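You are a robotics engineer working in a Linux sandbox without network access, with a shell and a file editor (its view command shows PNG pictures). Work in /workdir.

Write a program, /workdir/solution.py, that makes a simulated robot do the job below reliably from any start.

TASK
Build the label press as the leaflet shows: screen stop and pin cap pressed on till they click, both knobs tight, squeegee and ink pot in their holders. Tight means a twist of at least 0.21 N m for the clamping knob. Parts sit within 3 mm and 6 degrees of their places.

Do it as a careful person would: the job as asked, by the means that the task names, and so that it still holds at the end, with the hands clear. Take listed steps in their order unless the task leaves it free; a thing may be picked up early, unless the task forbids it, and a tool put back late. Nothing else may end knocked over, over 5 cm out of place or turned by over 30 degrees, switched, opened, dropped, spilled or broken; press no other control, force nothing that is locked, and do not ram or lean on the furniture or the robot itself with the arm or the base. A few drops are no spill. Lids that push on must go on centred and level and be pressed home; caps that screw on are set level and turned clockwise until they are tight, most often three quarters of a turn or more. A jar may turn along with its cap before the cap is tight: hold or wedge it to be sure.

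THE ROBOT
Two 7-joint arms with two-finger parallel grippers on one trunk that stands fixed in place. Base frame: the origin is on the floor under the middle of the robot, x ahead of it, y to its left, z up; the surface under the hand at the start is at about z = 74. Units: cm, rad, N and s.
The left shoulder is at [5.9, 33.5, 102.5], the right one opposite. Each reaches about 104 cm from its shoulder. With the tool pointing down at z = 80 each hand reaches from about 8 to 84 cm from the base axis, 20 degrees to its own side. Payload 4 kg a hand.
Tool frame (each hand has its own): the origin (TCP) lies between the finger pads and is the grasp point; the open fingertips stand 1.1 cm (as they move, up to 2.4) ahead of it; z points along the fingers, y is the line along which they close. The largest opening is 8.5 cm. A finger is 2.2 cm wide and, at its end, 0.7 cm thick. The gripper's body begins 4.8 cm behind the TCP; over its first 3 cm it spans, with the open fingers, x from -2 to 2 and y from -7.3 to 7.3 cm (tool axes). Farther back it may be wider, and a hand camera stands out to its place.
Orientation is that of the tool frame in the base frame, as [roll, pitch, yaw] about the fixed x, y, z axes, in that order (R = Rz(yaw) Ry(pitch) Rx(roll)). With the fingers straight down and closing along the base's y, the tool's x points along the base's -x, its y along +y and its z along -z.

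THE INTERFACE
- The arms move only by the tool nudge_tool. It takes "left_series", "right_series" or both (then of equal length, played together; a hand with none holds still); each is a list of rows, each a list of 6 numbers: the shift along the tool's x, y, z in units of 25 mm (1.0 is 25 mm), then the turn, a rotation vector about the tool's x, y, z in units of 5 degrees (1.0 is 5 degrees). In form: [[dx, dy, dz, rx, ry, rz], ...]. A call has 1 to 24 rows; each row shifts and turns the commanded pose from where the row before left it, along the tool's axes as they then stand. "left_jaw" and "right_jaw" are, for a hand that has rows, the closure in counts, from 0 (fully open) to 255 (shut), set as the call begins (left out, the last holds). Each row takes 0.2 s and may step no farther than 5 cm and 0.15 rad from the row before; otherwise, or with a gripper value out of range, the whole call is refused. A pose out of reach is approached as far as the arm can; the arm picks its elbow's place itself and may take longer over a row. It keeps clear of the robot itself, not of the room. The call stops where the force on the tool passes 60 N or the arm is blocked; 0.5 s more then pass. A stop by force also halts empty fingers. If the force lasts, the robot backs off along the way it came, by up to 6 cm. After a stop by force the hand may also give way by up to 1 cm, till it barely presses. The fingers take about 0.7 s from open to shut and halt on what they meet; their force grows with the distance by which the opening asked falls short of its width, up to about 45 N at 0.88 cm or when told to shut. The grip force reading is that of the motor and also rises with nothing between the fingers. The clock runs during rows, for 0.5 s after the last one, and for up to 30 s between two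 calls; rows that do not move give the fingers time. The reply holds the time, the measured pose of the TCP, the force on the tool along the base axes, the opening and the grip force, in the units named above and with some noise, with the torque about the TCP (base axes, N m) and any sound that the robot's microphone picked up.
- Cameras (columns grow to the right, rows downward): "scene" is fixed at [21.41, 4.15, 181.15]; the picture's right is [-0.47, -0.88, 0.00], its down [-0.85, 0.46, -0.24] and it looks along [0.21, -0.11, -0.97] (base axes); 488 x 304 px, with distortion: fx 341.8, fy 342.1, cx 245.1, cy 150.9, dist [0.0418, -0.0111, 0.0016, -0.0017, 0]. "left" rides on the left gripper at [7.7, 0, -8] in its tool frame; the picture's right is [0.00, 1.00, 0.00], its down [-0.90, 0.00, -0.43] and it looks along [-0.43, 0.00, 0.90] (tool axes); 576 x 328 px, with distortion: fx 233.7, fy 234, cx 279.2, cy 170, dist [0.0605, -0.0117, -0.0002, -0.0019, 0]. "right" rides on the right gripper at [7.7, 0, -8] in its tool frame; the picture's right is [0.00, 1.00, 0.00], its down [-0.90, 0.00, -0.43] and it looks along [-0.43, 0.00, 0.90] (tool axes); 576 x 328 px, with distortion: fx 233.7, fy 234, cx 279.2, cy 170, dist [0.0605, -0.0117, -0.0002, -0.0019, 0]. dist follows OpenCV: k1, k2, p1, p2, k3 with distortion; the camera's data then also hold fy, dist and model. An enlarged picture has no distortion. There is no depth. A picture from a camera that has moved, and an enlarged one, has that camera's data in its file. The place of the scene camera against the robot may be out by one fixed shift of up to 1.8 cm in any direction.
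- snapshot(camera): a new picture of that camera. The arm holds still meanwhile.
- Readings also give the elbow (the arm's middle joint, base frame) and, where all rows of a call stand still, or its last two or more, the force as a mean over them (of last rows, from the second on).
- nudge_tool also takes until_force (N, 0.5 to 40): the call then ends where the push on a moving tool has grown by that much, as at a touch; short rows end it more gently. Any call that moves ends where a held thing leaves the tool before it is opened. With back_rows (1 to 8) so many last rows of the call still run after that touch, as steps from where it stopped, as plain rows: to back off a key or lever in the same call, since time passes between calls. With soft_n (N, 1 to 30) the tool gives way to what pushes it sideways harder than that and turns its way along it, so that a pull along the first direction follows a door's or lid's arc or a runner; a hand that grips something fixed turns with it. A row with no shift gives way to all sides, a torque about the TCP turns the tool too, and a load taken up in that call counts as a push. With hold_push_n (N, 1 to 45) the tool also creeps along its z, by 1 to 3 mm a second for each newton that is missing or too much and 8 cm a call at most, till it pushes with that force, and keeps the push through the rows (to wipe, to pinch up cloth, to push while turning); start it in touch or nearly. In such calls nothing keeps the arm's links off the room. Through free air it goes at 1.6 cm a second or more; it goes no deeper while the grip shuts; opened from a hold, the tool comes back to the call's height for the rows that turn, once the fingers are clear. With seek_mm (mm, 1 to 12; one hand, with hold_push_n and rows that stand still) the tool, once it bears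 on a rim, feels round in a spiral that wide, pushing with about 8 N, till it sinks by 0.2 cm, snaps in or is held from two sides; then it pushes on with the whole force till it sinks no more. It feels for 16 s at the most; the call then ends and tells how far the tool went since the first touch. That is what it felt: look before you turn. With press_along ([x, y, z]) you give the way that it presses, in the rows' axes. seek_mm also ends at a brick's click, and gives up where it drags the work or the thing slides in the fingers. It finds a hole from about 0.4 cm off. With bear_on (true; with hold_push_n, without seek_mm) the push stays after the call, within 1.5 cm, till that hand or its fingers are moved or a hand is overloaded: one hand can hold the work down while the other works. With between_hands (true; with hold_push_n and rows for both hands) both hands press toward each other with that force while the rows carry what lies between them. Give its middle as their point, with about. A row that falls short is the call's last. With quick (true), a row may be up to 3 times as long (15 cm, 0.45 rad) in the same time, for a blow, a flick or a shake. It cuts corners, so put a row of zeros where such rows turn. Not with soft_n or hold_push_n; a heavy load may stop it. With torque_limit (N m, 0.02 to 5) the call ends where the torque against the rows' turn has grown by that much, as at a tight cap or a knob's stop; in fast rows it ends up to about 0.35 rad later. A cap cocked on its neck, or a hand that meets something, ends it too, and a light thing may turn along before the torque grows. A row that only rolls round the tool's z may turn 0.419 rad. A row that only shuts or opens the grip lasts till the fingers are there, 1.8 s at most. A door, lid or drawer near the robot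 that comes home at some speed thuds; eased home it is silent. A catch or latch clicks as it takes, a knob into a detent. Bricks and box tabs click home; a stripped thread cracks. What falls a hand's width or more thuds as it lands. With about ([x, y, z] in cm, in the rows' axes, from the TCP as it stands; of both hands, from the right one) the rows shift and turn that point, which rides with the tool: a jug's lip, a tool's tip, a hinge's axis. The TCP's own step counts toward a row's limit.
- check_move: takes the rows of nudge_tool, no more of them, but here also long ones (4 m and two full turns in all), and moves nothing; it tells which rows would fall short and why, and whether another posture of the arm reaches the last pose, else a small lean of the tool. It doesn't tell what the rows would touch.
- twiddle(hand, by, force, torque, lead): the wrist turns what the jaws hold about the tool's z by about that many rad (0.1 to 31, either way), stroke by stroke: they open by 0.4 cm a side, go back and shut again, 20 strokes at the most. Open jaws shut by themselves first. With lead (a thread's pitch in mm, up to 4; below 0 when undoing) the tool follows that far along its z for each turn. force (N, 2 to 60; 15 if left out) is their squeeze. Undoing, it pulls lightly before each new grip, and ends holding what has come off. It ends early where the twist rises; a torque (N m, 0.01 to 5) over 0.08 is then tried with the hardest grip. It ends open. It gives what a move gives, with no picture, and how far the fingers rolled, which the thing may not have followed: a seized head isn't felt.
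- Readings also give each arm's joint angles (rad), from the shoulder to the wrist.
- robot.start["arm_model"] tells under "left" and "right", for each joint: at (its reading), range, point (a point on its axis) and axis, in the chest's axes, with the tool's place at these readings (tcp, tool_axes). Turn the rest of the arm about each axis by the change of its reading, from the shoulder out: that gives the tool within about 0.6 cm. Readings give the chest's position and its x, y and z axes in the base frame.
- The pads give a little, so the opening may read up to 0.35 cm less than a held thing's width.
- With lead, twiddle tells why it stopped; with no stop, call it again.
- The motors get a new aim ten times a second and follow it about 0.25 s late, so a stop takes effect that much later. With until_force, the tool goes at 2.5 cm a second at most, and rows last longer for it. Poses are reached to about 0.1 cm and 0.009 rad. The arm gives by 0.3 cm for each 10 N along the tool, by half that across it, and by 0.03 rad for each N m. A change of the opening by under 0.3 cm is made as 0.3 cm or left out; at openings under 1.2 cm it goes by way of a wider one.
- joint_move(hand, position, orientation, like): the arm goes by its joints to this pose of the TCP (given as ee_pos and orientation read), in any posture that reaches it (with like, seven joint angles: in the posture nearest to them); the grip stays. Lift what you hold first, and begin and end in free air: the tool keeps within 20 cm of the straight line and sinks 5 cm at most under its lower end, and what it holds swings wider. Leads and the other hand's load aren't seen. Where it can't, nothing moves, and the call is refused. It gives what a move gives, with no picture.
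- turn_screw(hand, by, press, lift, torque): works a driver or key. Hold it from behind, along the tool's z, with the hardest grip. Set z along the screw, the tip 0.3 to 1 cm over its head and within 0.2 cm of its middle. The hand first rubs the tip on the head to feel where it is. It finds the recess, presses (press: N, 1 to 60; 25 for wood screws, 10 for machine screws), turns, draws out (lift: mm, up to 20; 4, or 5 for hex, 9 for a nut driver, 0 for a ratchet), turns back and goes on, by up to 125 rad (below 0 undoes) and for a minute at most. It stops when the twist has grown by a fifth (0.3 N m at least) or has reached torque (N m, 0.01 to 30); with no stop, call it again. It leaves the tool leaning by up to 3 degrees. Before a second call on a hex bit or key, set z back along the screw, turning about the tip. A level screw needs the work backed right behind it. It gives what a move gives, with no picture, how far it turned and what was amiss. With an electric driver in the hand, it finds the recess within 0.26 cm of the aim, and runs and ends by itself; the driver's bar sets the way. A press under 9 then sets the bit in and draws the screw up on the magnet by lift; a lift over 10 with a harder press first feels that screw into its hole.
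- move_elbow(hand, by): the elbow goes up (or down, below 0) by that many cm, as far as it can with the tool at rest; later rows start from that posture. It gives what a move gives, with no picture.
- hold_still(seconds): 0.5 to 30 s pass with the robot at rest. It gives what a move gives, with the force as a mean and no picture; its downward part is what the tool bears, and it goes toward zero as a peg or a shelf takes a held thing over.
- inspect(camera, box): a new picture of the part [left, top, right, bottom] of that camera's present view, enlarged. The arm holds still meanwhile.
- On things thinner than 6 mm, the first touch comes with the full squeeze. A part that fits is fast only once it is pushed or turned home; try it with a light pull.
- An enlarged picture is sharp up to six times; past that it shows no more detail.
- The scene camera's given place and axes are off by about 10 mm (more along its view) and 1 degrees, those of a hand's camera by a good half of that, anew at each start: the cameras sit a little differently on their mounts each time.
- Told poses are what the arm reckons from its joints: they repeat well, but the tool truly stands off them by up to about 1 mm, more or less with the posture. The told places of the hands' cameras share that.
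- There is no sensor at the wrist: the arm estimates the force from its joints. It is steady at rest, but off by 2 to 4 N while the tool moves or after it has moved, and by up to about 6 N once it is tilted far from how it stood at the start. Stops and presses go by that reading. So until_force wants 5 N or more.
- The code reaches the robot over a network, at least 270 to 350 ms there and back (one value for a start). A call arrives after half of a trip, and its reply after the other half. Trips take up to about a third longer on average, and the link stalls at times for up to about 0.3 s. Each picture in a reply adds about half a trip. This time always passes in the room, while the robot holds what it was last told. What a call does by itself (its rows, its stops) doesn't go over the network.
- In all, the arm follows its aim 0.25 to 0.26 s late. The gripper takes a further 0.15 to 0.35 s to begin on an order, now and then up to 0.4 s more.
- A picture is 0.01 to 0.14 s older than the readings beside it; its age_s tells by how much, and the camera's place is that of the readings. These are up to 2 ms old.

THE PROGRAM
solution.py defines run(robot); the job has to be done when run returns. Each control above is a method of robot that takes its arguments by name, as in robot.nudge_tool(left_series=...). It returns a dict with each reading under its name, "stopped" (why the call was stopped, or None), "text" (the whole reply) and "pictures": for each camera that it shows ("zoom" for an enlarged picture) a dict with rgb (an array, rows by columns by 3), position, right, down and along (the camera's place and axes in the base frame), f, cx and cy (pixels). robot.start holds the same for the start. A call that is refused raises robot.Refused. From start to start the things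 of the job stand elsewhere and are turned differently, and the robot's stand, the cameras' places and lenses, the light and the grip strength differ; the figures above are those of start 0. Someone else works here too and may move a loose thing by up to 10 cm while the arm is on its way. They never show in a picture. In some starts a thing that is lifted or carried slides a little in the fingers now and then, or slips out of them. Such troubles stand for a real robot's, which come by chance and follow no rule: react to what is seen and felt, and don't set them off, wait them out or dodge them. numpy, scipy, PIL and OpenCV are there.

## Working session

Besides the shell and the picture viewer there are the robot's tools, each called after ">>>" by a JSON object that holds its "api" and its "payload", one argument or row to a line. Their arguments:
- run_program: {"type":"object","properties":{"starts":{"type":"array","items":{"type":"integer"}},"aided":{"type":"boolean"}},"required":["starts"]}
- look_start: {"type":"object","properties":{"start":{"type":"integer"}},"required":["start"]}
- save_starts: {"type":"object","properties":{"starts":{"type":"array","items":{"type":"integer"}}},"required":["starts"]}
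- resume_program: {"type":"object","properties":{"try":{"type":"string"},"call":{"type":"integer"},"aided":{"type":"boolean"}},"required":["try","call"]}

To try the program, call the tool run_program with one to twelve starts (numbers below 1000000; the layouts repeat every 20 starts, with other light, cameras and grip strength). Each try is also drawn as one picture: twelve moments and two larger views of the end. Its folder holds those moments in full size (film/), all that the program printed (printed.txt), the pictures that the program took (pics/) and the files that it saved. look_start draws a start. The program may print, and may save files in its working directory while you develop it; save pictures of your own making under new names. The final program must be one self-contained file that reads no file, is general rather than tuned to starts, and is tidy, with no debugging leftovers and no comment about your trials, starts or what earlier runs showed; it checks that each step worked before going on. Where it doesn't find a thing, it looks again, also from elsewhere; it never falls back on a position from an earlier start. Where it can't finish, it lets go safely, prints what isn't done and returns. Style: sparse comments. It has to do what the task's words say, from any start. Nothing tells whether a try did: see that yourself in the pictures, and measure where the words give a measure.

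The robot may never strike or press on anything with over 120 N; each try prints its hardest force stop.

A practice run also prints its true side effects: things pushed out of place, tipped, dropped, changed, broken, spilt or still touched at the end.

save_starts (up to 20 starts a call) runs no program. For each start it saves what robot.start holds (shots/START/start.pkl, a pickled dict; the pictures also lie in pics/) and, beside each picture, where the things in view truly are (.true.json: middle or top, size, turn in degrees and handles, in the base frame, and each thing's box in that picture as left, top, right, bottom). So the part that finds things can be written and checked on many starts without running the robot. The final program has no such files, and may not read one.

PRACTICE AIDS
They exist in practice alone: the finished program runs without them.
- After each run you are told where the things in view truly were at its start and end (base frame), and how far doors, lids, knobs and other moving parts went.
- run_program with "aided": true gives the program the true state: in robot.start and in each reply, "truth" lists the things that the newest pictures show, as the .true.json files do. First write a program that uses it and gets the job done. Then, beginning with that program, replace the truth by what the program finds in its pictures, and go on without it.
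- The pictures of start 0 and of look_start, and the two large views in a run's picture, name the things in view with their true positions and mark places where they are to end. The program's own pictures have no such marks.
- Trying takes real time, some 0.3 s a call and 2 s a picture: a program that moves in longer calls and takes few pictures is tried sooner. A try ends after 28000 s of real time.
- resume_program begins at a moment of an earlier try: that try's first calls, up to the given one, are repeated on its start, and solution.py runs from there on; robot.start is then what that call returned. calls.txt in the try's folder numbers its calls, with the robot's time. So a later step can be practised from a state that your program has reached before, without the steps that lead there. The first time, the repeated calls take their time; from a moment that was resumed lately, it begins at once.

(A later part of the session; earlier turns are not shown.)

```bash
cd /workdir; cat src/f_scene.py
```

```text
# ---------------------------------------------------------------- knowing the table

SPOTS = {"right": [(54, -20), (54, -55), (30, -58), (30, -20)], "left": [(54, 15), (30, 18)]}
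MORE_SPOTS = {"right": [(42, -38), (68, -40), (45, -76), (22, -40), (66, -14)], "left": [(42, 0), (68, 8), (44, 36), (22, 2), (22, 36)]}


class Scene:
    """The robot, and what it knows of the things on the table."""

    def __init__(self, robot):
        self.robot, self.state = robot, dict(robot.start)
        self.hands = self.left, self.right = Hand(self, "left"), Hand(self, "right")
        self.things, self.hints, self.upset, self.bans = [], [], {}, {}
        self.base = self.top = self.cells = None
        self.level, self.snaps, self.surveyed = TABLE, 0, False

    def call(self, name, **arguments):
        reply = getattr(self.robot, name)(**arguments)
        self.state.update(reply)
        self.snaps += ("snap" in str(reply.get("heard"))) - ("pop" in str(reply.get("heard")))
        return reply

    def other(self, hand):
        return self.left if hand is self.right else self.right

    def clearance(self, P, limit, skip=()):
        limit = min(limit, P[:, 2].min() - self.level)
        low, high = P.min(0), P.max(0)
        for shape, T in self.bodies(skip):
            mid = apply(T, shape.mid)
            if norm(mid - np.clip(mid, low, high)) < shape.radius + limit:
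                limit = shape.distance(apply(inv(T), P), limit)
        return limit

    def bodies(self, skip=()):
        """Every known shape with its pose."""
        lying = [(thing.shape, thing.T) for thing in self.things if thing not in skip]
        return lying + [(hand.held.shape, hand.T @ hand.grip) for hand in self.hands if hand.held and hand.held not in skip]

    def near(self, point, reach, skip=()):
        return [(shape, T) for shape, T in self.bodies(skip) if norm(apply(T, shape.mid) - point) < reach + shape.radius]

    def free_spots(self, thing, most=9):
        size = thing.shape.radius
        room = cv2.distanceTransform(np.uint8(beyond(self.top, GRID) < -1), cv2.DIST_L2, 3)
        for other in self.things:
            if other is not thing:
                room = np.minimum(room, beyond(ConvexHull(other.corners[:, :2]).equations, GRID))
        reach = [abs(np.linalg.norm(GRID[..., :2] - hand.arm.shoulder[:2], axis=2) - 50) for hand in self.hands]
        merit = np.where(room > size + 2, np.minimum(room - size, 7) - 0.15 * np.maximum(*reach) - np.clip(np.minimum(*reach) - 12, 0, None), -99)
        spots = []
        while len(spots) < most and merit.max() > -15:
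            spots.append(GRID[np.unravel_index(merit.argmax(), merit.shape)][:2])
            merit[np.linalg.norm(GRID[..., :2] - spots[-1], axis=2) < 11] = -99
        return spots

    def make_way(self, hand):
        self.park(self.other(hand))

    def park(self, hand):
        if not hand.parked:
            hand.travel(frame([34, hand.side * 60, 106], rot(Z * rad(180 + hand.side * 40)) @ DOWN), alone=False)
            hand.parked = True

    def view_from(self, hand, poses, costs, alone=True, jaw=OPEN, margin=2.0, ahead=None):
        """Goes to the easiest of these poses that works, and from which the tool can move by ahead."""
        costs = hand.arm.ease(poses)[0] + costs
        other, reach = self.other(hand).hull(), np.zeros(3) if ahead is None else 2 * ahead
        clear = (poses[k] for k in costs.argsort()[:np.isfinite(costs).sum()]
                 if self.clearance(hand.skin(poses[k], jaw), margin, [hand.held]) >= margin
                 and (alone or other.query(hand.skin(shifted(poses[k], reach), jaw), distance_upper_bound=6)[0].min() > 4))
        for T in itertools.islice(clear, 5 if alone else 14):
            try:
                if alone:
                    self.make_way(hand)
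                if hand.can_reach(T):
                    hand.travel(T, None if hand.held else jaw, [] if ahead is None else [shifted(T, ahead)], alone)
                    return True
            except Dropped:
                raise
            except Trouble:
                continue
        return False

    def look_at(self, hand, spot, distance, swerve=0.0):
        point = np.array([*spot[:2], self.level])
        out = math.atan2(*(point - hand.arm.shoulder)[1::-1])
        ways = list(itertools.product((swerve, out + swerve), np.radians([0, 10, 20, 30, 40, -10, -20, -30])))
        return self.view_from(hand, [hand.looking(point, distance, *way) for way in ways],
                              np.array([2 * abs(tilt) + 0.2 * abs(azimuth - swerve) for azimuth, tilt in ways]))

    def look_round(self, point, distance, hand=None):
        """Brings a camera over the point and then to several sides of it, and gives its hand each time."""
        first = hand or self.nearest_hand(point)
        for hand, sides in ((first, ((0, 0), (70, 28), (-70, 28), (0, 38))), (self.other(first), ((0, 0), (0, 35)))):
            out = math.atan2(*(point - hand.arm.shoulder)[1::-1])
            for side, tilt in np.radians(sides):
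                ways = list(itertools.product(np.radians([0, -25, 25]), np.radians([0, 10, -10, 20]), (0, 0.6, 1.0)))
                poses = [hand.looking(point, distance, out + side + swerve, tilt + lean, side * roll) for swerve, lean, roll in ways]
                if self.view_from(hand, poses, np.array([abs(swerve) + 2 * abs(lean) + 0.1 * roll for swerve, lean, roll in ways])):
                    yield hand

    def nearest_hand(self, point):
        return min(self.hands, key=lambda hand: norm(point[:2] - hand.arm.shoulder[:2]))

    def survey(self):
        """Finds the base and the leaflet, tunes both cameras on the base, then finds the parts."""
        views, found = [], None
        for spots in (SPOTS, MORE_SPOTS):
            for hand in (self.left, self.right):
                mine = [hand.picture() for spot in spots[hand.name] if self.look_at(hand, spot, 42)]
                if hand.tint is None:
                    hand.tint = table_tint([hand.first, *mine])
                for view in mine:
                    view.tint = hand.tint
                views += mine
            found = max(filter(None, map(find_base, views)), key=lambda fit: fit.support * fit.count, default=None)
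            if found and found.support > 0.3:
                break
        else:
            raise Trouble("the base is not to be seen")
        self.base = Thing(BASE, frame([*found.T[:2, 3], TABLE], rot(Z * heading(found.T))))
        self.chart(views)
        right, left = self.tune(self.right), self.tune(self.left)
        self.base.T = nudged(right, gap(right, left) / 2)
        self.level = self.base.T[2, 3]
        self.right.usual, self.left.usual = gap(right, self.base.T)[:3], gap(left, self.base.T)[:3]
        self.chart(views)
        for hand in (self.left, self.right):
            for spot in SPOTS[hand.name]:
                if self.look_at(hand, spot, 42):
                    self.observe(hand)
        self.follow_hints()
        self.surveyed = True

    def chart(self, views):
        cells = survey_map(views)
        self.top = ConvexHull(GRID[cv2.erode(np.uint8(cells > 0), np.ones((3, 3))) > 0][:, :2]).equations - (0, 0, 1)
        leaflet = find_leaflet(cells, views)
        self.things = [self.base] + ([] if leaflet is None else [Thing(LEAFLET, leaflet)])

    def tune(self, hand):
        """Learns how the camera sits on the hand, from views of the base from several sides."""
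        point = apply(self.base.T, (0, 0, 1))
        out = math.atan2(*(point - hand.arm.shoulder)[1::-1])
        views = []
        for distance, azimuth, tilt, roll in ((32, 0, 10, -80), (24, -75, 26, 0), (30, 0, 50, 0), (22, 0, 15, 0), (24, 75, 26, 0), (32, 0, 10, 80)):
            leans = [(k, lean) for k in (1, 0.8, 0.6) for lean in (0, 12, 24, -12, -24)]
            poses = [frame(point, rot(rot(Z * out) @ Y * -rad(lean))) @ frame(-point)
                     @ hand.looking(point, distance, out + k * rad(azimuth), rad(tilt), k * rad(roll)) for k, lean in leans]
            if self.view_from(hand, poses, np.array([4 * (1 - k) + abs(lean) / 20 for k, lean in leans])):
                views.append(hand.picture(self.base.corners, 0.5))
        fit = calibrate(BASE.shape, self.base.T, views) if len(views) > 2 else None
        note("tune", hand.name, len(views), fit and (round(fit.support, 2), gap(self.base.T, fit.T).round(3), fit.sigma[6:].round(3)), hand.fix[:3, 3].round(2))  #dev
        if fit is None or fit.support < 0.35:
            raise Trouble(f"the {hand.name} camera can't be tuned on the base")
        self.base.T = frame(fit.T[:3, 3], rot(Z * heading(fit.T)))
        return self.base.T

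    def move_base(self, T):
        move = T @ inv(self.base.T)
        for thing in self.things:
            if thing.fitted or thing is self.base:
                thing.T = move @ thing.T

    def find_base_again(self):
        was = self.base.T
        for hand in sorted(self.hands, key=lambda hand: norm((was[:3, 3] - hand.arm.shoulder)[:2])):
            for swerve in (0, 0.9):
                if self.look_at(hand, self.base.mid, 44, swerve):
                    view = hand.picture()
                    found = find_base(view, self.fitted())
                    if found and found.support > 0.25:
                        self.move_base(frame([*found.T[:2, 3], self.level], rot(Z * heading(found.T))))
                        fit = settle(BASE.shape, self.base.T, [hand.picture(self.base.corners, 1)], FLAT, (span(1), span(1), [0]),
                                     self.bodies([self.base]))
                        note("base again", gap(was, fit.T).round(2), round(fit.support, 2))  #dev
                        if fit.support > 0.3:
                            return self.move_base(frame([*fit.T[:2, 3], self.level], rot(Z * heading(fit.T))))
                        self.move_base(was)

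    def fitted(self):
        """The shape of the base with all that is on it."""
        shape = Shape()
        for thing in self.things:
            if thing.fitted or thing is self.base:
                shape.add(thing.shape, inv(self.base.T) @ thing.T)
        return Kind("press", shape.done())

    def sought(self):
        """The kinds that an unknown patch may be."""
        kinds = [kind for kind in PARTS if sum(t.kind is kind and t.fitted for t in self.things) < kind.count]
        known = {thing.kind for thing in self.things}
        return kinds + [STAND] * (STAND not in known) + [CRADLE, FULL_CRADLE] * (CRADLE not in known)

    def add(self, thing, views):
        if thing.kind is FULL_CRADLE:
            parts = [Thing(CRADLE, thing.T), Thing(PIN, thing.T @ PIN_IN_CRADLE)]
            parts[1].quality, parts[1].cradled = thing.quality, True
        else:
            parts = [thing]
        for view in views if thing.kind is CAP else ():
            thing.T = mouth_first(thing.T, view)
        note("found", thing.name, thing.mid.round(2), round(math.degrees(heading(thing.T))), thing.T[2, :3].round(2), round(thing.quality, 2))  #dev
        self.things += parts
        return parts

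    def observe(self, hand, reach=38.0):
        """Forgets things that have gone from their places in this view, and looks closely at what is new."""
        view = hand.picture()
        centre = view.on_level((view.w / 2, view.h / 2), self.level)
        canvas = Canvas(view, centre, 8, top=self.top)
        for thing in list(self.things):
            if thing.kind.pinches and not thing.fitted and norm(thing.mid - centre) < reach:
                clear = view.open_to(apply(thing.T, thing.shape.P[::9]), self.near(thing.mid, 12, [thing])).mean()
                if clear > 0.75 and canvas.judge(thing.shape, thing.T)[0] < -0.1:
                    note("gone", thing.name)  #dev
                    self.forget(thing)
        for shape, T in self.bodies():
            canvas.cover(shape, T, 3)
        rim = cv2.dilate(np.uint8(~Canvas(view, centre, 8).free), np.ones((9, 9)), borderValue=1) > 0
        for blob in canvas.blobs(self.level):
            outline = canvas.footprint(blob, self.level + 1)
            spot = outline.mean(0)
            if norm(spot - centre) > reach or np.ptp(outline, axis=0).max() > 40 or not (blob & canvas.free).any():
                continue
            found = [] if (blob & rim).any() else self.study(hand, outline)
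            for thing in found:
                canvas.cover(thing.shape, thing.T, 3)
            if not found:
                self.hints.append(spot)

    def study(self, hand, outline):
        """Names the things within this outline, from an enlarged picture."""
        spot, found = outline.mean(0), []
        view = hand.picture(outline, 2.5)
        canvas = Canvas(view, spot, 7, self.bodies(), self.top)
        area = np.zeros(canvas.free.shape, np.uint8)
        cv2.fillConvexPoly(area, cv2.convexHull(np.int32(canvas.view.pixels(outline))), 1)
        area = cv2.dilate(area, np.ones((7, 7))) > 0
        for _ in range(3):
            patch = np.any([blob & area for blob in canvas.blobs(self.level, 0.8)] + [area & False], 0)
            thing = canvas.identify(self.sought(), patch, self.level, self.upset, self.near(spot, 10))
            if thing is None or self.clearance(apply(thing.T, thing.shape.P[::3]), 0) < -0.45:
                break
            found += self.add(thing, [view])
            canvas.cover(thing.shape, thing.T, 3)
        return found

    def forget(self, thing, upset=False):
        self.things.remove(thing)
        self.miss(thing.kind, thing.mid, upset)

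    def miss(self, kind, spot, upset):
        """Notes where to look for a thing, and whether it may have toppled."""
        self.hints.append(spot)
        if upset or kind in self.upset:
            self.upset[kind] = spot

    def loose(self, kind):
        return sorted((t for t in self.things if t.kind is kind and not t.fitted), key=lambda t: -t.quality)

    def follow_hints(self, kind=None):
        """Looks at the places where something unknown showed, till the kind is found."""
        seen = []
        while self.hints and len(seen) < 8 and not (kind and self.loose(kind)):
            spot = self.hints.pop()
            explained = not kind and self.clearance(np.array([[*spot[:2], self.level + 1.2]]), 1.1) < 1.1
            if not explained and all(norm((spot - other)[:2]) > 6 for other in seen):
                seen.append(spot)
                hand = self.nearest_hand(spot)
                note("hint", spot.round(1))  #dev
                if self.look_at(hand, spot, 34):
                    self.observe(hand, 24)

    def pin_down(self, kind, point):
        """The thing at this point, in whatever way it lies, from close views on several sides; or None."""
        box = point + box_points((-1, -1, -1), (1, 1, 1), 2) * kind.shape.radius
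        views = [hand.picture(box) for hand in itertools.islice(self.look_round(point, 20 + kind.shape.radius), 4)]
        thing = Hunt(kind, views, point, self.near(point, 25), self.level).thing(point) if len(views) > 1 else None
        return thing and self.add(thing, views)[0]

    def hunt(self, kind, spot, reach):
        """Looks for a thing that may lean, or lie on the press or beside the table."""
        spot = np.array([*spot[:2], self.level + 2])
        views = [hand.picture() for hand in itertools.islice(self.look_round(spot, 35), 3)]
        for point in Hunt(kind, views, spot, self.bodies(), self.level).places(spot, reach)[:3] if len(views) > 1 else ():
            if self.pin_down(kind, point):
                return

    def searches(self, kind):
        """Looks in ever more places, and pauses after each."""
        yield self.follow_hints(kind)
        if kind in self.upset:
            yield self.hunt(kind, self.upset[kind], 24)
        for spots, distance, swerve in ((SPOTS, 42, 0), (MORE_SPOTS, 36, 0), (SPOTS, 36, 0.9), (MORE_SPOTS, 36, -0.9)):
            for hand in self.hands:
                for spot in spots[hand.name]:
                    if self.look_at(hand, spot, distance, swerve):
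                        yield self.observe(hand)
            yield self.follow_hints(kind)
            self.upset.setdefault(kind, self.base.mid)
        for spot in (self.base.mid, *SPOTS["left"], *SPOTS["right"], (20, 0)):
            yield self.hunt(kind, spot, 22)

    def locate(self, kind):
        """A loose thing of this kind. Looks for one if none is known."""
        for _ in itertools.chain([None], self.searches(kind)):
            for thing in self.loose(kind):
                if not thing.doubtful:
                    return thing
                self.things.remove(thing)
                self.pin_down(kind, thing.mid) or self.things.append(thing)
                self.things[-1].doubtful = False
                return self.things[-1]
        raise Lost(f"the {kind.name} is not to be found")
```

```bash
cd /workdir; cat src/g_move.py; sed -n 1,250p src/h_job.py
```

```text
# ---------------------------------------------------------------- taking things and setting them down

IN_HAND = np.array([0.12, 0.05, 0.08, 0.012, 0.03, 0.012])


class Handler(Scene):
    def relook(self, hand, thing):
        """Refits a loose thing from close by, and tells whether it is still there."""
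        view, shape = hand.picture(thing.corners, 2.0), thing.shape
        others = self.near(thing.mid, 10, [thing])
        canvas = Canvas(view, thing.mid, 7, top=self.top)
        level = (thing.kind.alike[:, :3, :3] @ thing.kind.rests[0][2, :3] @ thing.T[2, :3]).max() > 0.999
        prior = FLAT if level or thing.cradled else LYING
        step = np.clip(0.3 / shape.radius, 0.02, 0.1)
        fits = [refine(shape, T, [view], prior, others=others)
                for T in (thing.T, snap(shape, thing.T, view, 0.8, turns=(-step, 0, step), density=9, others=others, level=True))]
        colours = [canvas.judge(shape, fit.T)[0] for fit in fits]
        fit, colour = max(zip(fits, colours), key=lambda pair: 2 * pair[0].support + pair[1])
        note("relook", thing.name, gap(thing.T, fit.T).round(2), round(fit.support, 2), round(colour, 2))  #dev
        if fit.support < 0.2 or fit.support + 0.5 * colour < 0.42:
            return False
        thing.T = mouth_first(fit.T, view) if thing.kind is CAP else fit.T
        return True

    def pick(self, planner, plan):
        thing, hand = planner.thing, plan.hand
        before = thing.T
        hand.travel(shifted(before @ plan.grasp, Z * HOVER), OPEN, [before @ plan.grasp])
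        if not self.relook(hand, thing):
            self.forget(thing)
            self.observe(hand, 24)
            raise Moved(f"the {thing.name} is no longer where it lay")
        tool = thing.T @ plan.grasp
        spares = [s for s in (2.4, 1.6, 0.9) if all(planner.room(shifted(tool, Z * h), plan.width + s, 0.05 * s) for h in (0, 1.5, 3.5))]
        if not spares or norm(gap(before, thing.T)[3:]) > 0.3:
            raise Moved(f"the {thing.name} lies otherwise than was thought")
        hand.check(hand.line(shifted(tool, Z * (thing.corners[:, 2].max() + 4 - tool[2, 3])), jaw=plan.width + spares[0], rest=2))
        reply = hand.line(tool, until_force=9)
        if reply["stopped"] or not hand.at(tool, 0.35):
            hand.line(shifted(hand.T, Z * HOVER))
            raise Trouble(f"the fingers met something on their way to the {thing.name}")
        hand.set_jaw(0)
        if not -0.65 < hand.opening - plan.width < 0.35:
            hand.set_jaw(plan.width + spares[0])
            hand.line(shifted(hand.T, Z * HOVER))
            self.forget(thing)
            raise Trouble(f"the fingers missed the {thing.name}")
        self.things.remove(thing)
        hand.held, hand.grip, hand.width, thing.cradled = thing, inv(plan.grasp), hand.opening, False
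        hand.check(hand.line(shifted(hand.T, Z * 2), step=1))
        hand.check(hand.line(shifted(hand.T, Z * (HOVER - 2)), step=2.5))
        self.regard(hand, [hand.picture(hand.load, 1.0)])

    def regard(self, hand, views):
        """Finds how the held thing sits in the fingers. The hand's own view comes last."""
        hand.check()
        shape, tool = hand.held.shape, views[-1].tool
        T = tool @ hand.grip
        about = tool @ frame([0, 0, fingertip(hand.width) - 0.8])
        others = self.near(apply(T, shape.mid), 4, [hand.held]) + views[-1].screens * (len(views) > 1)
        step = min(0.05, 0.2 / shape.radius)
        slides = np.array(list(itertools.product(span(1.2, 0.15), span(1.05, 0.15) + 0.45, span(9 * step, step))))
        poses = about @ np.array([frame([x, 0, z], rot(Y * a)) for x, z, a in slides]) @ inv(about) @ T
        slid = best_of(shape, poses, T, views, others, 11, 0.05 * np.linalg.norm(slides * (1, 1, 4), axis=1))
        fits = [refine(shape, T, views, IN_HAND, FINE + FINE[-3:], others, about=about),
                refine(shape, slid, views, IN_HAND * (1.5, 1, 1.5, 1, 1.5, 1), FINE + FINE[-3:], others, about=about)]
        canvas = Canvas(views[-1], about[:3, 3], 8)
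        merits = [fit.support + 0.3 * canvas.judge(shape, fit.T)[0] - 0.1 * norm(gap(T, fit.T)[:3]) for fit in fits]
        note("regard", hand.held.name, *[(gap(np.eye(4), inv(about) @ f.T @ inv(T) @ about).round(2), round(f.support, 2), round(m, 2)) for f, m in zip(fits, merits)])  #dev
        # One camera tells little of depth, so a slide counts only where it shows across the view.
        shift = max(np.ptp([view.pixels(apply(fit.T, shape.P[::7])) for fit in fits], axis=0).max() * norm(view.eye - about[:3, 3]) / view.f
                    for view in views)
        fit = fits[int(merits[1] > merits[0] + 0.04 and shift > 0.12)]
        hand.grip = inv(tool) @ fit.T
        return fit

    def let_go(self, hand, spare, away=Z * HOVER):
        """Opens the fingers and draws them away. The thing is known where it was left."""
        thing, hand.held = hand.held, None
        thing.T = hand.T @ hand.grip
        hand.set_jaw(hand.width + 0.25 + spare)
        self.things.append(thing)
        hand.line(shifted(hand.T, unit(away) * 2), step=1)
        hand.line(shifted(hand.T, away - unit(away) * 2), step=2.5)
        return thing

    def set_down(self, hand, target):
        tool = target @ inv(hand.grip)
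        hand.travel(shifted(tool, Z * 3), then=[tool])
        self.regard(hand, [hand.picture(hand.load, 1.0)])
        tool = target @ inv(hand.grip)
        hand.check(hand.line(shifted(tool, Z * 1.0), step=2))
        hand.push(shifted(tool, -Z * 0.15), 6)
        thing = self.let_go(hand, 0.9)
        thing.T = frame([*thing.T[:2, 3], target[2, 3]], target[:3, :3])

    def fetch(self, kind, way, finishers):
        """Takes a part, regripping it on the table where need be, so that it can go along the way."""
        for _ in range(8):
            planner = Planner(self, self.locate(kind))
            plan = planner.plan(way, finishers)
            try:
                self.pick(planner, plan)
                if plan.final:
                    return plan
                self.set_down(plan.hand, plan.target)
            except Moved as trouble:
                print(trouble)
            except Trouble:
                self.shun(plan)
                raise
        raise Trouble(f"the {kind.name} could not be taken")

    def shun(self, plan):
        """Makes this grasp, and those near it, less welcome from now on."""
        kind, hand, j = plan.key
        G = grasps_of(kind)[0]
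        for k in np.flatnonzero(np.trace(G[:, :3, :3] @ G[j, :3, :3].T, axis1=1, axis2=2) > 2.85):
            self.bans[kind, hand, k] = self.bans.get((kind, hand, k), 0) + 1.5

    def unload(self, hand):
        """Leaves the hand empty and clear of the work."""
        if hand.held and abs(hand.opening - hand.width) < 0.45:
            hand.line(shifted(hand.T, Z * 4), step=1, until_force=15)
            planner = Planner(self, hand.held)
            hand.held.T = hand.T @ hand.grip
            for target in planner.refuges(hand)[:3]:
                try:
                    return self.set_down(hand, target)
                except Dropped:
                    break
                except Trouble:
                    continue
            else:
                hand.push(shifted(hand.T, -Z * (hand.load[:, 2].min() - self.level)), 6)
                self.forget(self.let_go(hand, 0.9), True)
        if hand.held:
            self.miss(hand.held.kind, hand.load.mean(0), True)
            hand.held = None


# ---------------------------------------------------------------- the job

class Seat:
    """A part's place on the base, the way that it goes in and how deep. A free part may stand at any turn."""

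    def __init__(self, kind, place, depth, way=-Z, on_head=False, free=False, drop=0.0, slack=0.45):
        self.kind, self.place, self.depth, self.way = kind, frame(place), depth, way
        self.on_head, self.free, self.drop, self.slack = on_head, free, drop, slack
        self.thing, self.done = None, False

    def allows(self, off):
        along = off[:3] @ self.way
        return abs(along) < self.slack and norm(off[:3] - along * self.way) < 0.45 and norm(off[3:]) < 0.1


HEAD_PLACE = frame((0, HINGE_Y, 5.3))


def seats():
    return [Seat(STOP, (0, -10.7, PLATE), 1.6, free=True), Seat(POST, (0, -3.2, PLATE), 1.8), Seat(PLATEN, (0, -3.2, 3.8), 1.0),
            *(Seat(BLOCK, (x, HINGE_Y, PLATE), 1.8) for x in (-5.35, 5.35)), Seat(HEAD, HEAD_PLACE[:3, 3], 2.9),
            Seat(PIN, (-6.22, HINGE_Y, HINGE_Z), 13.65, X, free=True, slack=3.4),
            Seat(CAP, (6.25, HINGE_Y, HINGE_Z), 1.3, -X, free=True, slack=0.7),
            Seat(SCREEN, (0, -1.6, 6.1), 2.6, on_head=True), Seat(BAR, (0, 7, 6.5), 2.2, on_head=True, drop=0.5),
            *(Seat(KNOB, (x, 7, 7.6), 1.1, on_head=True, free=True, drop=0.45, slack=0.85) for x in (-3, 3)),
            Seat(POT, (8.9, -5, PLATE), 1.2, free=True), Seat(SQUEEGEE, (-9.3, -5, PLATE), 3.0)]


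class Job(Handler):
    def __init__(self, robot):
        super().__init__(robot)
        self.seats, self.tried, self.failures = seats(), None, []

    def seat(self, kind):
        return next(seat for seat in self.seats if seat.kind is kind)

    def part(self, kind):
        return self.seat(kind).thing

    def goal(self, seat, near=None):
        """Where the part belongs; of the poses that are alike, the one nearest to near."""
        T = (self.part(HEAD).T @ inv(HEAD_PLACE) if seat.on_head else self.base.T) @ seat.place
        if near is None:
            return T
        T = max(T @ seat.kind.alike, key=lambda P: np.trace(P[:3, :3].T @ near[:3, :3]))
        if seat.free:
            axis = np.abs(seat.way)
            T = T @ spin(axis * (rotvec(T[:3, :3].T @ near[:3, :3]) @ axis))
        return T

    def way(self, seat):
        return self.base.T[:3, :3] @ seat.way

    def register(self, hand, views):
        """Corrects the hand's pose by the look of the base, so that both are known in the same terms."""
        prior = np.array([0.2, 0.2, 0.1, 0.005, 0.005, 0.01])
        fit = settle(BASE.shape, self.base.T, views, prior, (span(0.6), span(0.6), span(0.15, 0.15)), self.bodies([self.base]),
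                     frame(views[0].eye))
        note("register", gap(self.base.T, fit.T).round(3), round(fit.support, 2), round(fit.count))  #dev
        if fit.count < 60:
            return
        if fit.support < (0.28 if fit.count > 250 else 0.18):
            raise Shifted("the base is not where it was")
        move = self.base.T @ inv(fit.T)
        hand.offset = move @ hand.offset
        for view in views:
            view.told = move @ view.told
        if fit.support > 0.45 and fit.count > 300:
            hand.usual = hand.usual + (apply(hand.offset, self.base.mid) - self.base.mid - hand.usual) * (0.3, 0.3, 0)

    def follow_head(self, views):
        """The head has some play on its blocks, and what lies on it goes along."""
        head = self.part(HEAD)
        prior = np.array([0.2, 0.15, 0.03, 0.005, 0.005, 0.01])
        home = self.base.T @ HEAD_PLACE
        fit = settle(head.shape, nudged(home, gap(home, head.T) * (1, 1, 0, 0, 0, 0.5)), views, prior, (span(0.4), span(0.3), [0]),
                     self.near(head.mid, 12, [head, self.base]))
        note("head", gap(HEAD_PLACE, inv(self.base.T) @ fit.T).round(3), round(fit.support, 2), round(fit.count))  #dev
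        if fit.count > 60 and fit.support > 0.3:
            move = nudged(home, gap(home, fit.T) * (1, 1, 0, 0, 0, 1)) @ inv(head.T)
            for thing in [head] + [seat.thing for seat in self.seats if seat.on_head and seat.thing]:
                thing.T = move @ thing.T

    def look(self, hand, seat, points, margin=1.5):
        """The whole view and an enlargement of these points, in the base's terms."""
        views = [hand.picture(), hand.picture(points, margin)]
        self.register(hand, views)
        if seat.on_head:
            self.follow_head(views)
        return views

    def aim(self, hand, seat, back):
        """The tool's pose that holds the part so far before its place."""
        return shifted(self.goal(seat, hand.T @ hand.grip), -self.way(seat) * back) @ inv(hand.grip)

    def short(self, hand, seat):
        """How far the held part still has to go."""
        short = (self.goal(seat) - hand.T @ hand.grip)[:3, 3] @ self.way(seat)
        note("short", round(short, 2))  #dev
        return short

    def hands_toward(self, way):
        """The hands that can work from this side of the base without crossing the other."""
        return [hand for hand in self.hands if hand.side * way[1] > -0.4]

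    def present(self, seat):
        """Brings a part before its seat."""
        goal, way = self.goal(seat), self.way(seat)
        backs = seat.depth + 2, seat.depth / 2 + 0.5, seat.drop
        plan = self.fetch(seat.kind, [shifted(goal, -way * backs[0] + Z * 3), *(shifted(goal, -way * back) for back in backs)],
                          self.hands_toward(-way))
        hand = plan.hand
        home = plan.target @ inv(hand.grip)
        stops = [shifted(home, -way * (backs[0] - seat.drop))]
        if seat.kind is PIN:
            # From where the pin sets out, its hand's camera does not see the base.
            stops = [shifted(home, Z * 4.5 - way * 2), shifted(stops[0], Z * 3), stops[0]]
        self.tried = plan
        hand.travel(stops[0], then=[*stops[1:], home])
        if stops[1:]:
            self.look(hand, seat, self.base.corners)
            for T in stops[1:]:
                hand.check(hand.line(T))
        return hand

    def line_up(self, hand, seat, helper=None):
        for _ in range(4):
            points = np.r_[hand.load, hand.load + self.way(seat) * 3]
            self.regard(hand, [self.look(eye, seat, points, 1.0)[1] for eye in (helper, hand) if eye])
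            tool = self.aim(hand, seat, seat.depth + 0.7)
            off = apply(tool @ hand.grip, seat.kind.shape.corners) - hand.load
            note("line up", gap(hand.T @ hand.grip, tool @ hand.grip).round(3))  #dev
            if norm(gap(hand.T, tool)[3:]) > 0.6:
                raise Trouble(f"the {seat.kind.name} has turned in the fingers")
            hand.check(hand.line(tool, 1.0))
            if np.linalg.norm(off, axis=1).max() < 0.3:
                return

    def advance(self, hand, seat, back, force):
        """Pushes the part on till it is so far before its place, feeling for the hole where it sticks."""
        for seek in (3, 4, None):
            hand.push(self.aim(hand, seat, back - 0.12), force)
            if self.short(hand, seat) < back + 0.22:
                return True
            if seek is None:
                return False
            hand.bear(self.way(seat), force + 3, seek_mm=seek)
            if self.short(hand, seat) < back + 0.26:
                return True
            hand.offset = shifted(hand.offset, self.aside(hand, seat))

    def aside(self, hand, seat):
        """The shift across the way that would put the held part on its line."""
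        d, way = (self.goal(seat) - hand.T @ hand.grip)[:3, 3], self.way(seat)
        return d - way * (d @ way)

    def draw_back(self, hand, seat):
        hand.line(shifted(hand.T, -self.way(seat) * max(0.5, seat.depth + 2 - self.short(hand, seat))), 1.0, until_force=25)
        hand.check()

    def insert(self, hand, seat, helper=None, force=9):
        for _ in range(3):
            self.line_up(hand, seat, helper)
            if self.advance(hand, seat, seat.drop, force):
                return
            self.draw_back(hand, seat)
        raise Trouble(f"the {seat.kind.name} does not go in")

    def release(self, hand, seat):
        thing = hand.held
        self.let_go(hand, 0.6)
        thing.T, thing.fitted, seat.thing = self.goal(seat, thing.T), True, thing

    def examine(self, seat, views):
        """How far the part is off its place, in the base's axes; None if the pictures don't show it there."""
        thing = seat.thing
        others = self.near(thing.mid, 10, [thing])
        back = np.arange(0.6 if seat.way[0] else 0, -min(seat.depth, 3) - 0.3, -0.12)
        reach = [span(0.24, 0.12) if k == 0 else k * back for k in (self.way(seat) @ thing.T[:3, :3]).round()]
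        turns = [spin(Z * a) for a in np.radians(range(0, 72, 8))] if seat.kind is KNOB else [np.eye(4)]
        fit = settle(thing.shape, thing.T, views, np.array([0.12, 0.12, 0.15, 0.02, 0.02, 0.03]), reach, others, turns=turns)
        canvas = Canvas(views[-1], thing.mid, 8)
        canvas.free &= canvas.shows(thing.shape, fit.T, others)
        colour, shown, _ = canvas.judge(thing.shape, fit.T)
        off = gap(inv(self.base.T) @ self.goal(seat, fit.T), inv(self.base.T) @ fit.T)
        note("examine", thing.name, off.round(3), round(fit.support, 2), round(fit.count), round(colour, 2), round(shown, 1))  #dev
        if fit.count < 40 or fit.support < (0.15 if colour > 0.55 and shown > 1 else 0.3):
            return None
        if seat.on_head and fit.support > 0.3 and norm(off[:3]) < 0.5:
            thing.T = nudged(thing.T, gap(thing.T, fit.T) * (1, 1, 0, 0, 0, 1))
        return off

    def offsets(self, seat, hand=None):
        """The part's offset as seen from where the hand stands, then from other sides."""
        if hand:
            hand.set_jaw(OPEN)
            yield self.examine(seat, self.look(hand, seat, seat.thing.corners))
        point = apply(seat.thing.T, seat.kind.pinches[0][0])
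        for hand in self.look_round(point, 26, hand):
            yield self.examine(seat, self.look(hand, seat, seat.thing.corners))

    def confirm(self, seat, hand=None):
        """Looks at a part that has been let go. One that is not in its place counts as loose again."""
        if not any(off is not None and seat.allows(off) for off in self.offsets(seat, hand)):
            self.forget(seat.thing, True)
            seat.thing = None
            raise Trouble(f"the {seat.kind.name} is not in its place")

    def shove(self, seat, short, beyond):
        """Pushes on the end of the pin or of its cap with the shut fingers."""
        way = self.way(seat)
        end = apply(self.goal(seat), (-1.9 if seat.kind is PIN else 2.16, 0, 0))
        hand = min(self.hands_toward(-way), key=lambda hand: norm((end - way * 20 - hand.arm.shoulder)[:2]))
        self.poke(hand, end - way * short, way)
        start = hand.T
        hand.push(shifted(start, way * (2 + short + beyond)), 14)
        hand.line(start, 1.0)
        hand.line(shifted(hand.T, Z * HOVER), 2.5)

    def centre_pin(self):
        """The pin can stand off along its axis, for the blocks can lean."""
        pin, cap, lead = self.seat(PIN), self.seat(CAP), 0.0
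        for attempt, within in enumerate((0.16, 0.18, 0.2, 0.28)):
            seen = list(itertools.islice((off[0] for off in self.offsets(pin) if off is not None), 2))
            off = np.mean(seen) if seen else 0.0
            note("centre pin", np.round(seen, 2))  #dev
            if abs(off) < within or (off > 0 and cap.thing is None):
                return
            if attempt < 3:
                lead = np.clip(lead - 0.8 * off * bool(attempt), -0.5, 0.5)
                self.shove(*((pin, -off, lead) if off < 0 else (cap, off, -lead)))
        raise Trouble("the hinge pin stays off its middle")

    def poke(self, hand, point, way, alone=True):
        """Brings the shut fingers 2 cm before the point, ready to push it along the way."""
        tips = np.array([(x, y, fingertip(0)) for x in (-1.1, 1.1) for y in (-0.7, 0.7)])
        poses, costs = [], []
        for yaw, lean, roll in itertools.product(np.radians(range(0, 360, 30)), np.radians([0, 20, 40, 60]), (0, math.pi)):
            R = rot(Z * (heading(self.base.T) + yaw)) @ rot(-Y * lean) @ DOWN @ rot(Z * roll)
            reach = tips @ R.T @ way
            if R[:, 2] @ way > -0.01 and abs(R[:, 1] @ way) < 0.6:
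                poses.append(frame(point - way * 2 - R @ tips[reach > reach.max() - 0.05].mean(0), R))
                costs.append(2 * abs(R[:, 1] @ way) + abs(lean - (0.35 if abs(way[2]) < 0.5 else 0)))
        if not self.view_from(hand, poses, np.array(costs), alone, 0.0, 0.3, way * 3):
            raise Trouble("the fingers can't get there to push")

    def watch(self, hand, point, axis):
        """Brings the hand's camera to a low view of the point, across the axis."""
```

```bash
cd /workdir; sed -n 251,500p src/h_job.py
```

```text
        across = math.atan2(axis[1], axis[0]) + math.pi / 2
        ways = list(itertools.product((22, 30), (0, math.pi), np.radians([0, -25, 25, -45, 45]), np.radians([65, 55, 45]), np.radians([0, 90, 180, 270])))
        poses = [hand.looking(point, distance, across + side + swerve, tilt, roll) for distance, side, swerve, tilt, roll in ways]
        costs = [distance / 30 + 1.5 * abs(swerve) + 2 * (1.2 - tilt) for distance, _, swerve, tilt, _ in ways]
        return self.view_from(hand, poses, np.array(costs), False)

    def fit_plain(self, seat):
        hand = self.present(seat)
        self.insert(hand, seat)
        self.release(hand, seat)
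        return hand

    def holds_fast(self, hand, seat):
        """Tries the held part with a light pull."""
        start = hand.T
        fast = bool(hand.push(shifted(start, -self.way(seat) * 1.5), 6)["stopped"])
        if fast:
            hand.line(start, 0.5)
        return fast

    def fit_stop(self, seat):
        hand, snaps = self.present(seat), self.snaps
        self.insert(hand, seat)
        for force in (22, 32, 42):
            if self.snaps <= snaps:
                hand.bear(-Z, force, 6)
        hand.bear(-Z, 1.5, 5)
        self.short(hand, seat)  #dev
        if self.snaps <= snaps and not self.holds_fast(hand, seat):
            raise Trouble("the screen stop does not click")
        self.release(hand, seat)
        return hand

    def fit_pin(self, seat):
        way, hand = self.way(seat), self.present(seat)
        helper = self.other(hand)
        self.insert(hand, seat, helper if self.watch(helper, self.goal(seat)[:3, 3] - way * 4, way) else None, 12)
        self.park(helper)
        self.release(hand, seat)
        return hand

    def squeeze(self, hands, way, by, **options):
        """Moves the two hands toward each other, the first along the way, each by so much."""
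        n = max(1, round(abs(by) / 0.05)) if by > 0 else 3
        rows = [[[*(sign * way @ hand.T[:3, :3] * by / n / 2.5).tolist(), 0, 0, 0]] * n for hand, sign in zip(hands, (1, -1))]
        self.call("nudge_tool", **{f"{hand.name}_series": series for hand, series in zip(hands, rows)}, **options)
        for hand in hands:
            hand.reckon([])
        return np.mean([-sign * way @ hand.reading("force") for hand, sign in zip(hands, (1, -1))])

    def fit_cap(self, seat):
        """The other hand backs the pin while the cap is pressed on."""
        way, hand = self.way(seat), self.present(seat)
        backer, snaps = self.other(hand), self.snaps
        self.poke(backer, apply(self.part(PIN).T, (-1.9, 0, 0)), -way, False)
        backing = shifted(backer.T, -way * 1.95)
        backer.line(backing, 0.25, until_force=7)
        try:
            self.insert(hand, seat)
            force = self.squeeze((hand, backer), way, 0)
            for _ in range(7):
                if self.snaps <= snaps and force < 36:
                    force = self.squeeze((hand, backer), way, 0.4)
                    note("squeeze", round(force, 1))  #dev
            self.short(hand, seat)  #dev
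            for _ in range(4):
                if force > 4:
                    force = self.squeeze((hand, backer), way, -0.035 * force)
                    note("ease", round(force, 1))  #dev
            if self.snaps <= snaps and not self.holds_fast(hand, seat):
                raise Trouble("the pin cap does not click")
            self.release(hand, seat)
            backer.line(backing, 0.25, until_force=10)
        except Trouble:
            if hand.held:
                self.draw_back(hand, seat)
                hand.grip = hand.grip @ END_FOR_END  # it may have been offered with its closed end
            raise
        finally:
            backer.line(shifted(backer.T, way * 2.5), 1.0)
        self.park(backer)
        return hand

    def fit_screen(self, seat):
        hand = self.present(seat)
        self.insert(hand, seat)
        square = self.base.T @ seat.place
        square[2, 3] = (hand.T @ hand.grip)[2, 3]
        hand.push(square @ inv(hand.grip), 7)
        self.release(hand, seat)
        return hand

    def fit_knob(self, seat):
        hand = self.present(seat)
        self.insert(hand, seat, force=6)
        self.twiddle(hand, 6)
        self.release(hand, seat)
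        return hand

    def twiddle(self, hand, angle):
        reply = self.call("twiddle", hand=hand.name, by=angle, torque=0.35, lead=0.8)
        hand.reckon([])
        return reply

    def stand_over(self, tools, rise):
        """Brings a hand to the easiest of these poses, but so much higher."""
        for hand in sorted(self.hands, key=lambda hand: (hand.parked, norm((tools[0][:3, 3] - hand.arm.shoulder)[:2]))):
            costs = np.array([0 if hand.parked else 0.2 * norm(gap(hand.T, T)[3:]) for T in tools])
            if self.view_from(hand, [shifted(T, Z * rise) for T in tools], costs, ahead=-Z * rise):
                return hand
        raise Trouble("neither hand can get over the press")

    def is_tight(self, hand):
        """Whether the knob between the open fingers withstands a twist well over the one that counts as tight."""
        for limit, turn in ((0.45, 0.3), (0.3, 0.6)):
            hand.set_jaw(0)
            if hand.opening < 2.2:
                raise Trouble("the knob is not between the fingers")
            stopped = hand.play([[0, 0, 0, 0, 0, turn]] * round(3.6 / turn), torque_limit=limit)["stopped"]
            hand.set_jaw(4.6)
            if "torque" in str(stopped):
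                return True
        return False

    def tighten(self, seat):
        grasps = [frame((0, 0, 3.6), rot(Z * yaw) @ DOWN) for yaw in np.radians(range(0, 360, 15))]
        hand = self.stand_over([self.goal(seat) @ G for G in grasps], 5)
        grasp = min(grasps, key=lambda G: norm(gap(self.goal(seat) @ G, hand.T)[3:]))
        self.look(hand, seat, self.part(HEAD).corners)
        tool, rolled = self.goal(seat) @ grasp, 0
        hand.check(hand.line(shifted(tool, Z * 2.5), jaw=4.8, rest=2))
        for _ in range(7):
            hand.check(hand.line(tool, 1.0, until_force=12))
            reply = self.twiddle(hand, 16)
            rolled += reply.get("fingers rolled", 12)
            if reply["stopped"] or rolled > 45:
                hand.check(hand.line(tool, 1.0, jaw=4.6, until_force=12))
                if self.is_tight(hand):
                    hand.line(shifted(hand.T, Z * HOVER), 2.5)
                    return hand
        raise Trouble("the knob does not get tight")

    def square_up(self, seat):
        """The hinge has play. A pinch on the screen's side, where that belongs, brings it to the middle."""
        place, screen = self.base.T @ seat.place, seat.thing
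        grasps = [frame((x, y, 0.45 + fingertip(1.6)), rot(Z * yaw) @ DOWN)
                  for x in (5.2, -5.2) for y in (-0.5, -3) for yaw in (math.pi / 2, -math.pi / 2)]
        planner, lead = Planner(self, screen), 0.0
        grasps = [G for G in grasps if planner.room(place @ G, 3.0, 0.2)]
        for attempt in range(4):
            hand = self.stand_over([place @ G for G in grasps], 9)
            views = self.look(hand, seat, screen.corners, 0.5)
            fit = settle(screen.shape, place, views, np.array([0.3, 0.3, 0.05, 0.02, 0.01, 0.05]), (span(0.7), span(0.3), [0]),
                         self.bodies([screen]), turns=[spin(Z * a) for a in span(0.06, 0.015)])
            off = (inv(place) @ fit.T)[0, 3]
            note("square", gap(np.eye(4), inv(place) @ fit.T).round(3), round(fit.support, 2), round(fit.count))  #dev
            if fit.support > 0.25:
                screen.T = nudged(place, gap(place, fit.T) * (1, 1, 0, 0, 0, 1))
            if fit.support < 0.25 or abs(off) < (0.12, 0.15, 0.18, 0.28)[attempt]:
                return
            if attempt < 3:
                lead = np.clip(lead - off * (0.7 if attempt else 0.2), -0.3, 0.3)
                tool = place @ frame((lead, 0, 0)) @ min(grasps, key=lambda G: norm(gap(shifted(place @ G, Z * 9), hand.T)))
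                hand.check(hand.line(shifted(tool, Z * 2.5), jaw=3.4, rest=2))
                hand.check(hand.line(tool, 1.0, until_force=9))
                hand.set_jaw(0)
                hand.set_jaw(3.0)
                hand.line(shifted(hand.T, Z * 4), 2)
        raise Trouble("the screen stays off its middle")

    def fit(self, seat):
        steps = {STOP: self.fit_stop, PIN: self.fit_pin, CAP: self.fit_cap, SCREEN: self.fit_screen, KNOB: self.fit_knob}
        if seat.thing is None:
            self.confirm(seat, steps.get(seat.kind, self.fit_plain)(seat))
        elif seat.kind is not KNOB:
            self.confirm(seat)
        if seat.kind in (PIN, CAP):
            self.centre_pin()
        if seat.kind is KNOB:
            self.confirm(seat, self.tighten(seat))
            if all(other.done for other in self.seats if other.kind is KNOB and other is not seat):
                self.square_up(self.seat(SCREEN))
                self.centre_pin()

    def recover(self, trouble):
        """Empties the hands. A sort of part that has failed twice is looked at anew, as it may have been mistaken."""
        plan, self.tried = self.tried, None
        for hand in self.hands:
            self.unload(hand)
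        if plan:
            self.shun(plan)
            kind = plan.key[0]
            self.failures.append(kind)
            for thing in self.loose(kind) if self.failures.count(kind) > 1 else ():
                self.forget(thing, True)
        if isinstance(trouble, Shifted):
            self.find_base_again()

    def persist(self, step, *arguments):
        """Tries a step till it works, clearing up between the tries."""
        trouble = None
        for _ in range(7):
            checkpoint(self)  #dev
            try:
                if trouble:
                    self.recover(trouble)
                self.tried = None
                return step(*arguments)
            except Lost:
                raise
            except (Trouble, self.robot.Refused, ValueError, IndexError, np.linalg.LinAlgError, cv2.error) as new:
                print(new)
                note(_tb.format_exc()) if not isinstance(new, Trouble) else None  #dev
                trouble = new
        raise trouble

    def build(self):
        if not self.surveyed:
            self.persist(self.survey)
        for seat in self.seats:
            if not seat.done:
                self.persist(self.fit, seat)
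                seat.done = True

    def stand_clear(self):
        for step, hand in itertools.product((self.unload, self.park), self.hands):
            try:
                step(hand)
            except (Trouble, self.robot.Refused) as trouble:
                print(trouble)


def run(robot):
    job = Job(robot)
    try:
        job.build()
    except Exception as trouble:
        print("Stopping:", trouble)
        note(_tb.format_exc())  #dev
    job.stand_clear()
    left = [seat.kind.name for seat in job.seats if not seat.done]
    print("Not done: " + ", ".join(left) if left else "The press is built.")
```

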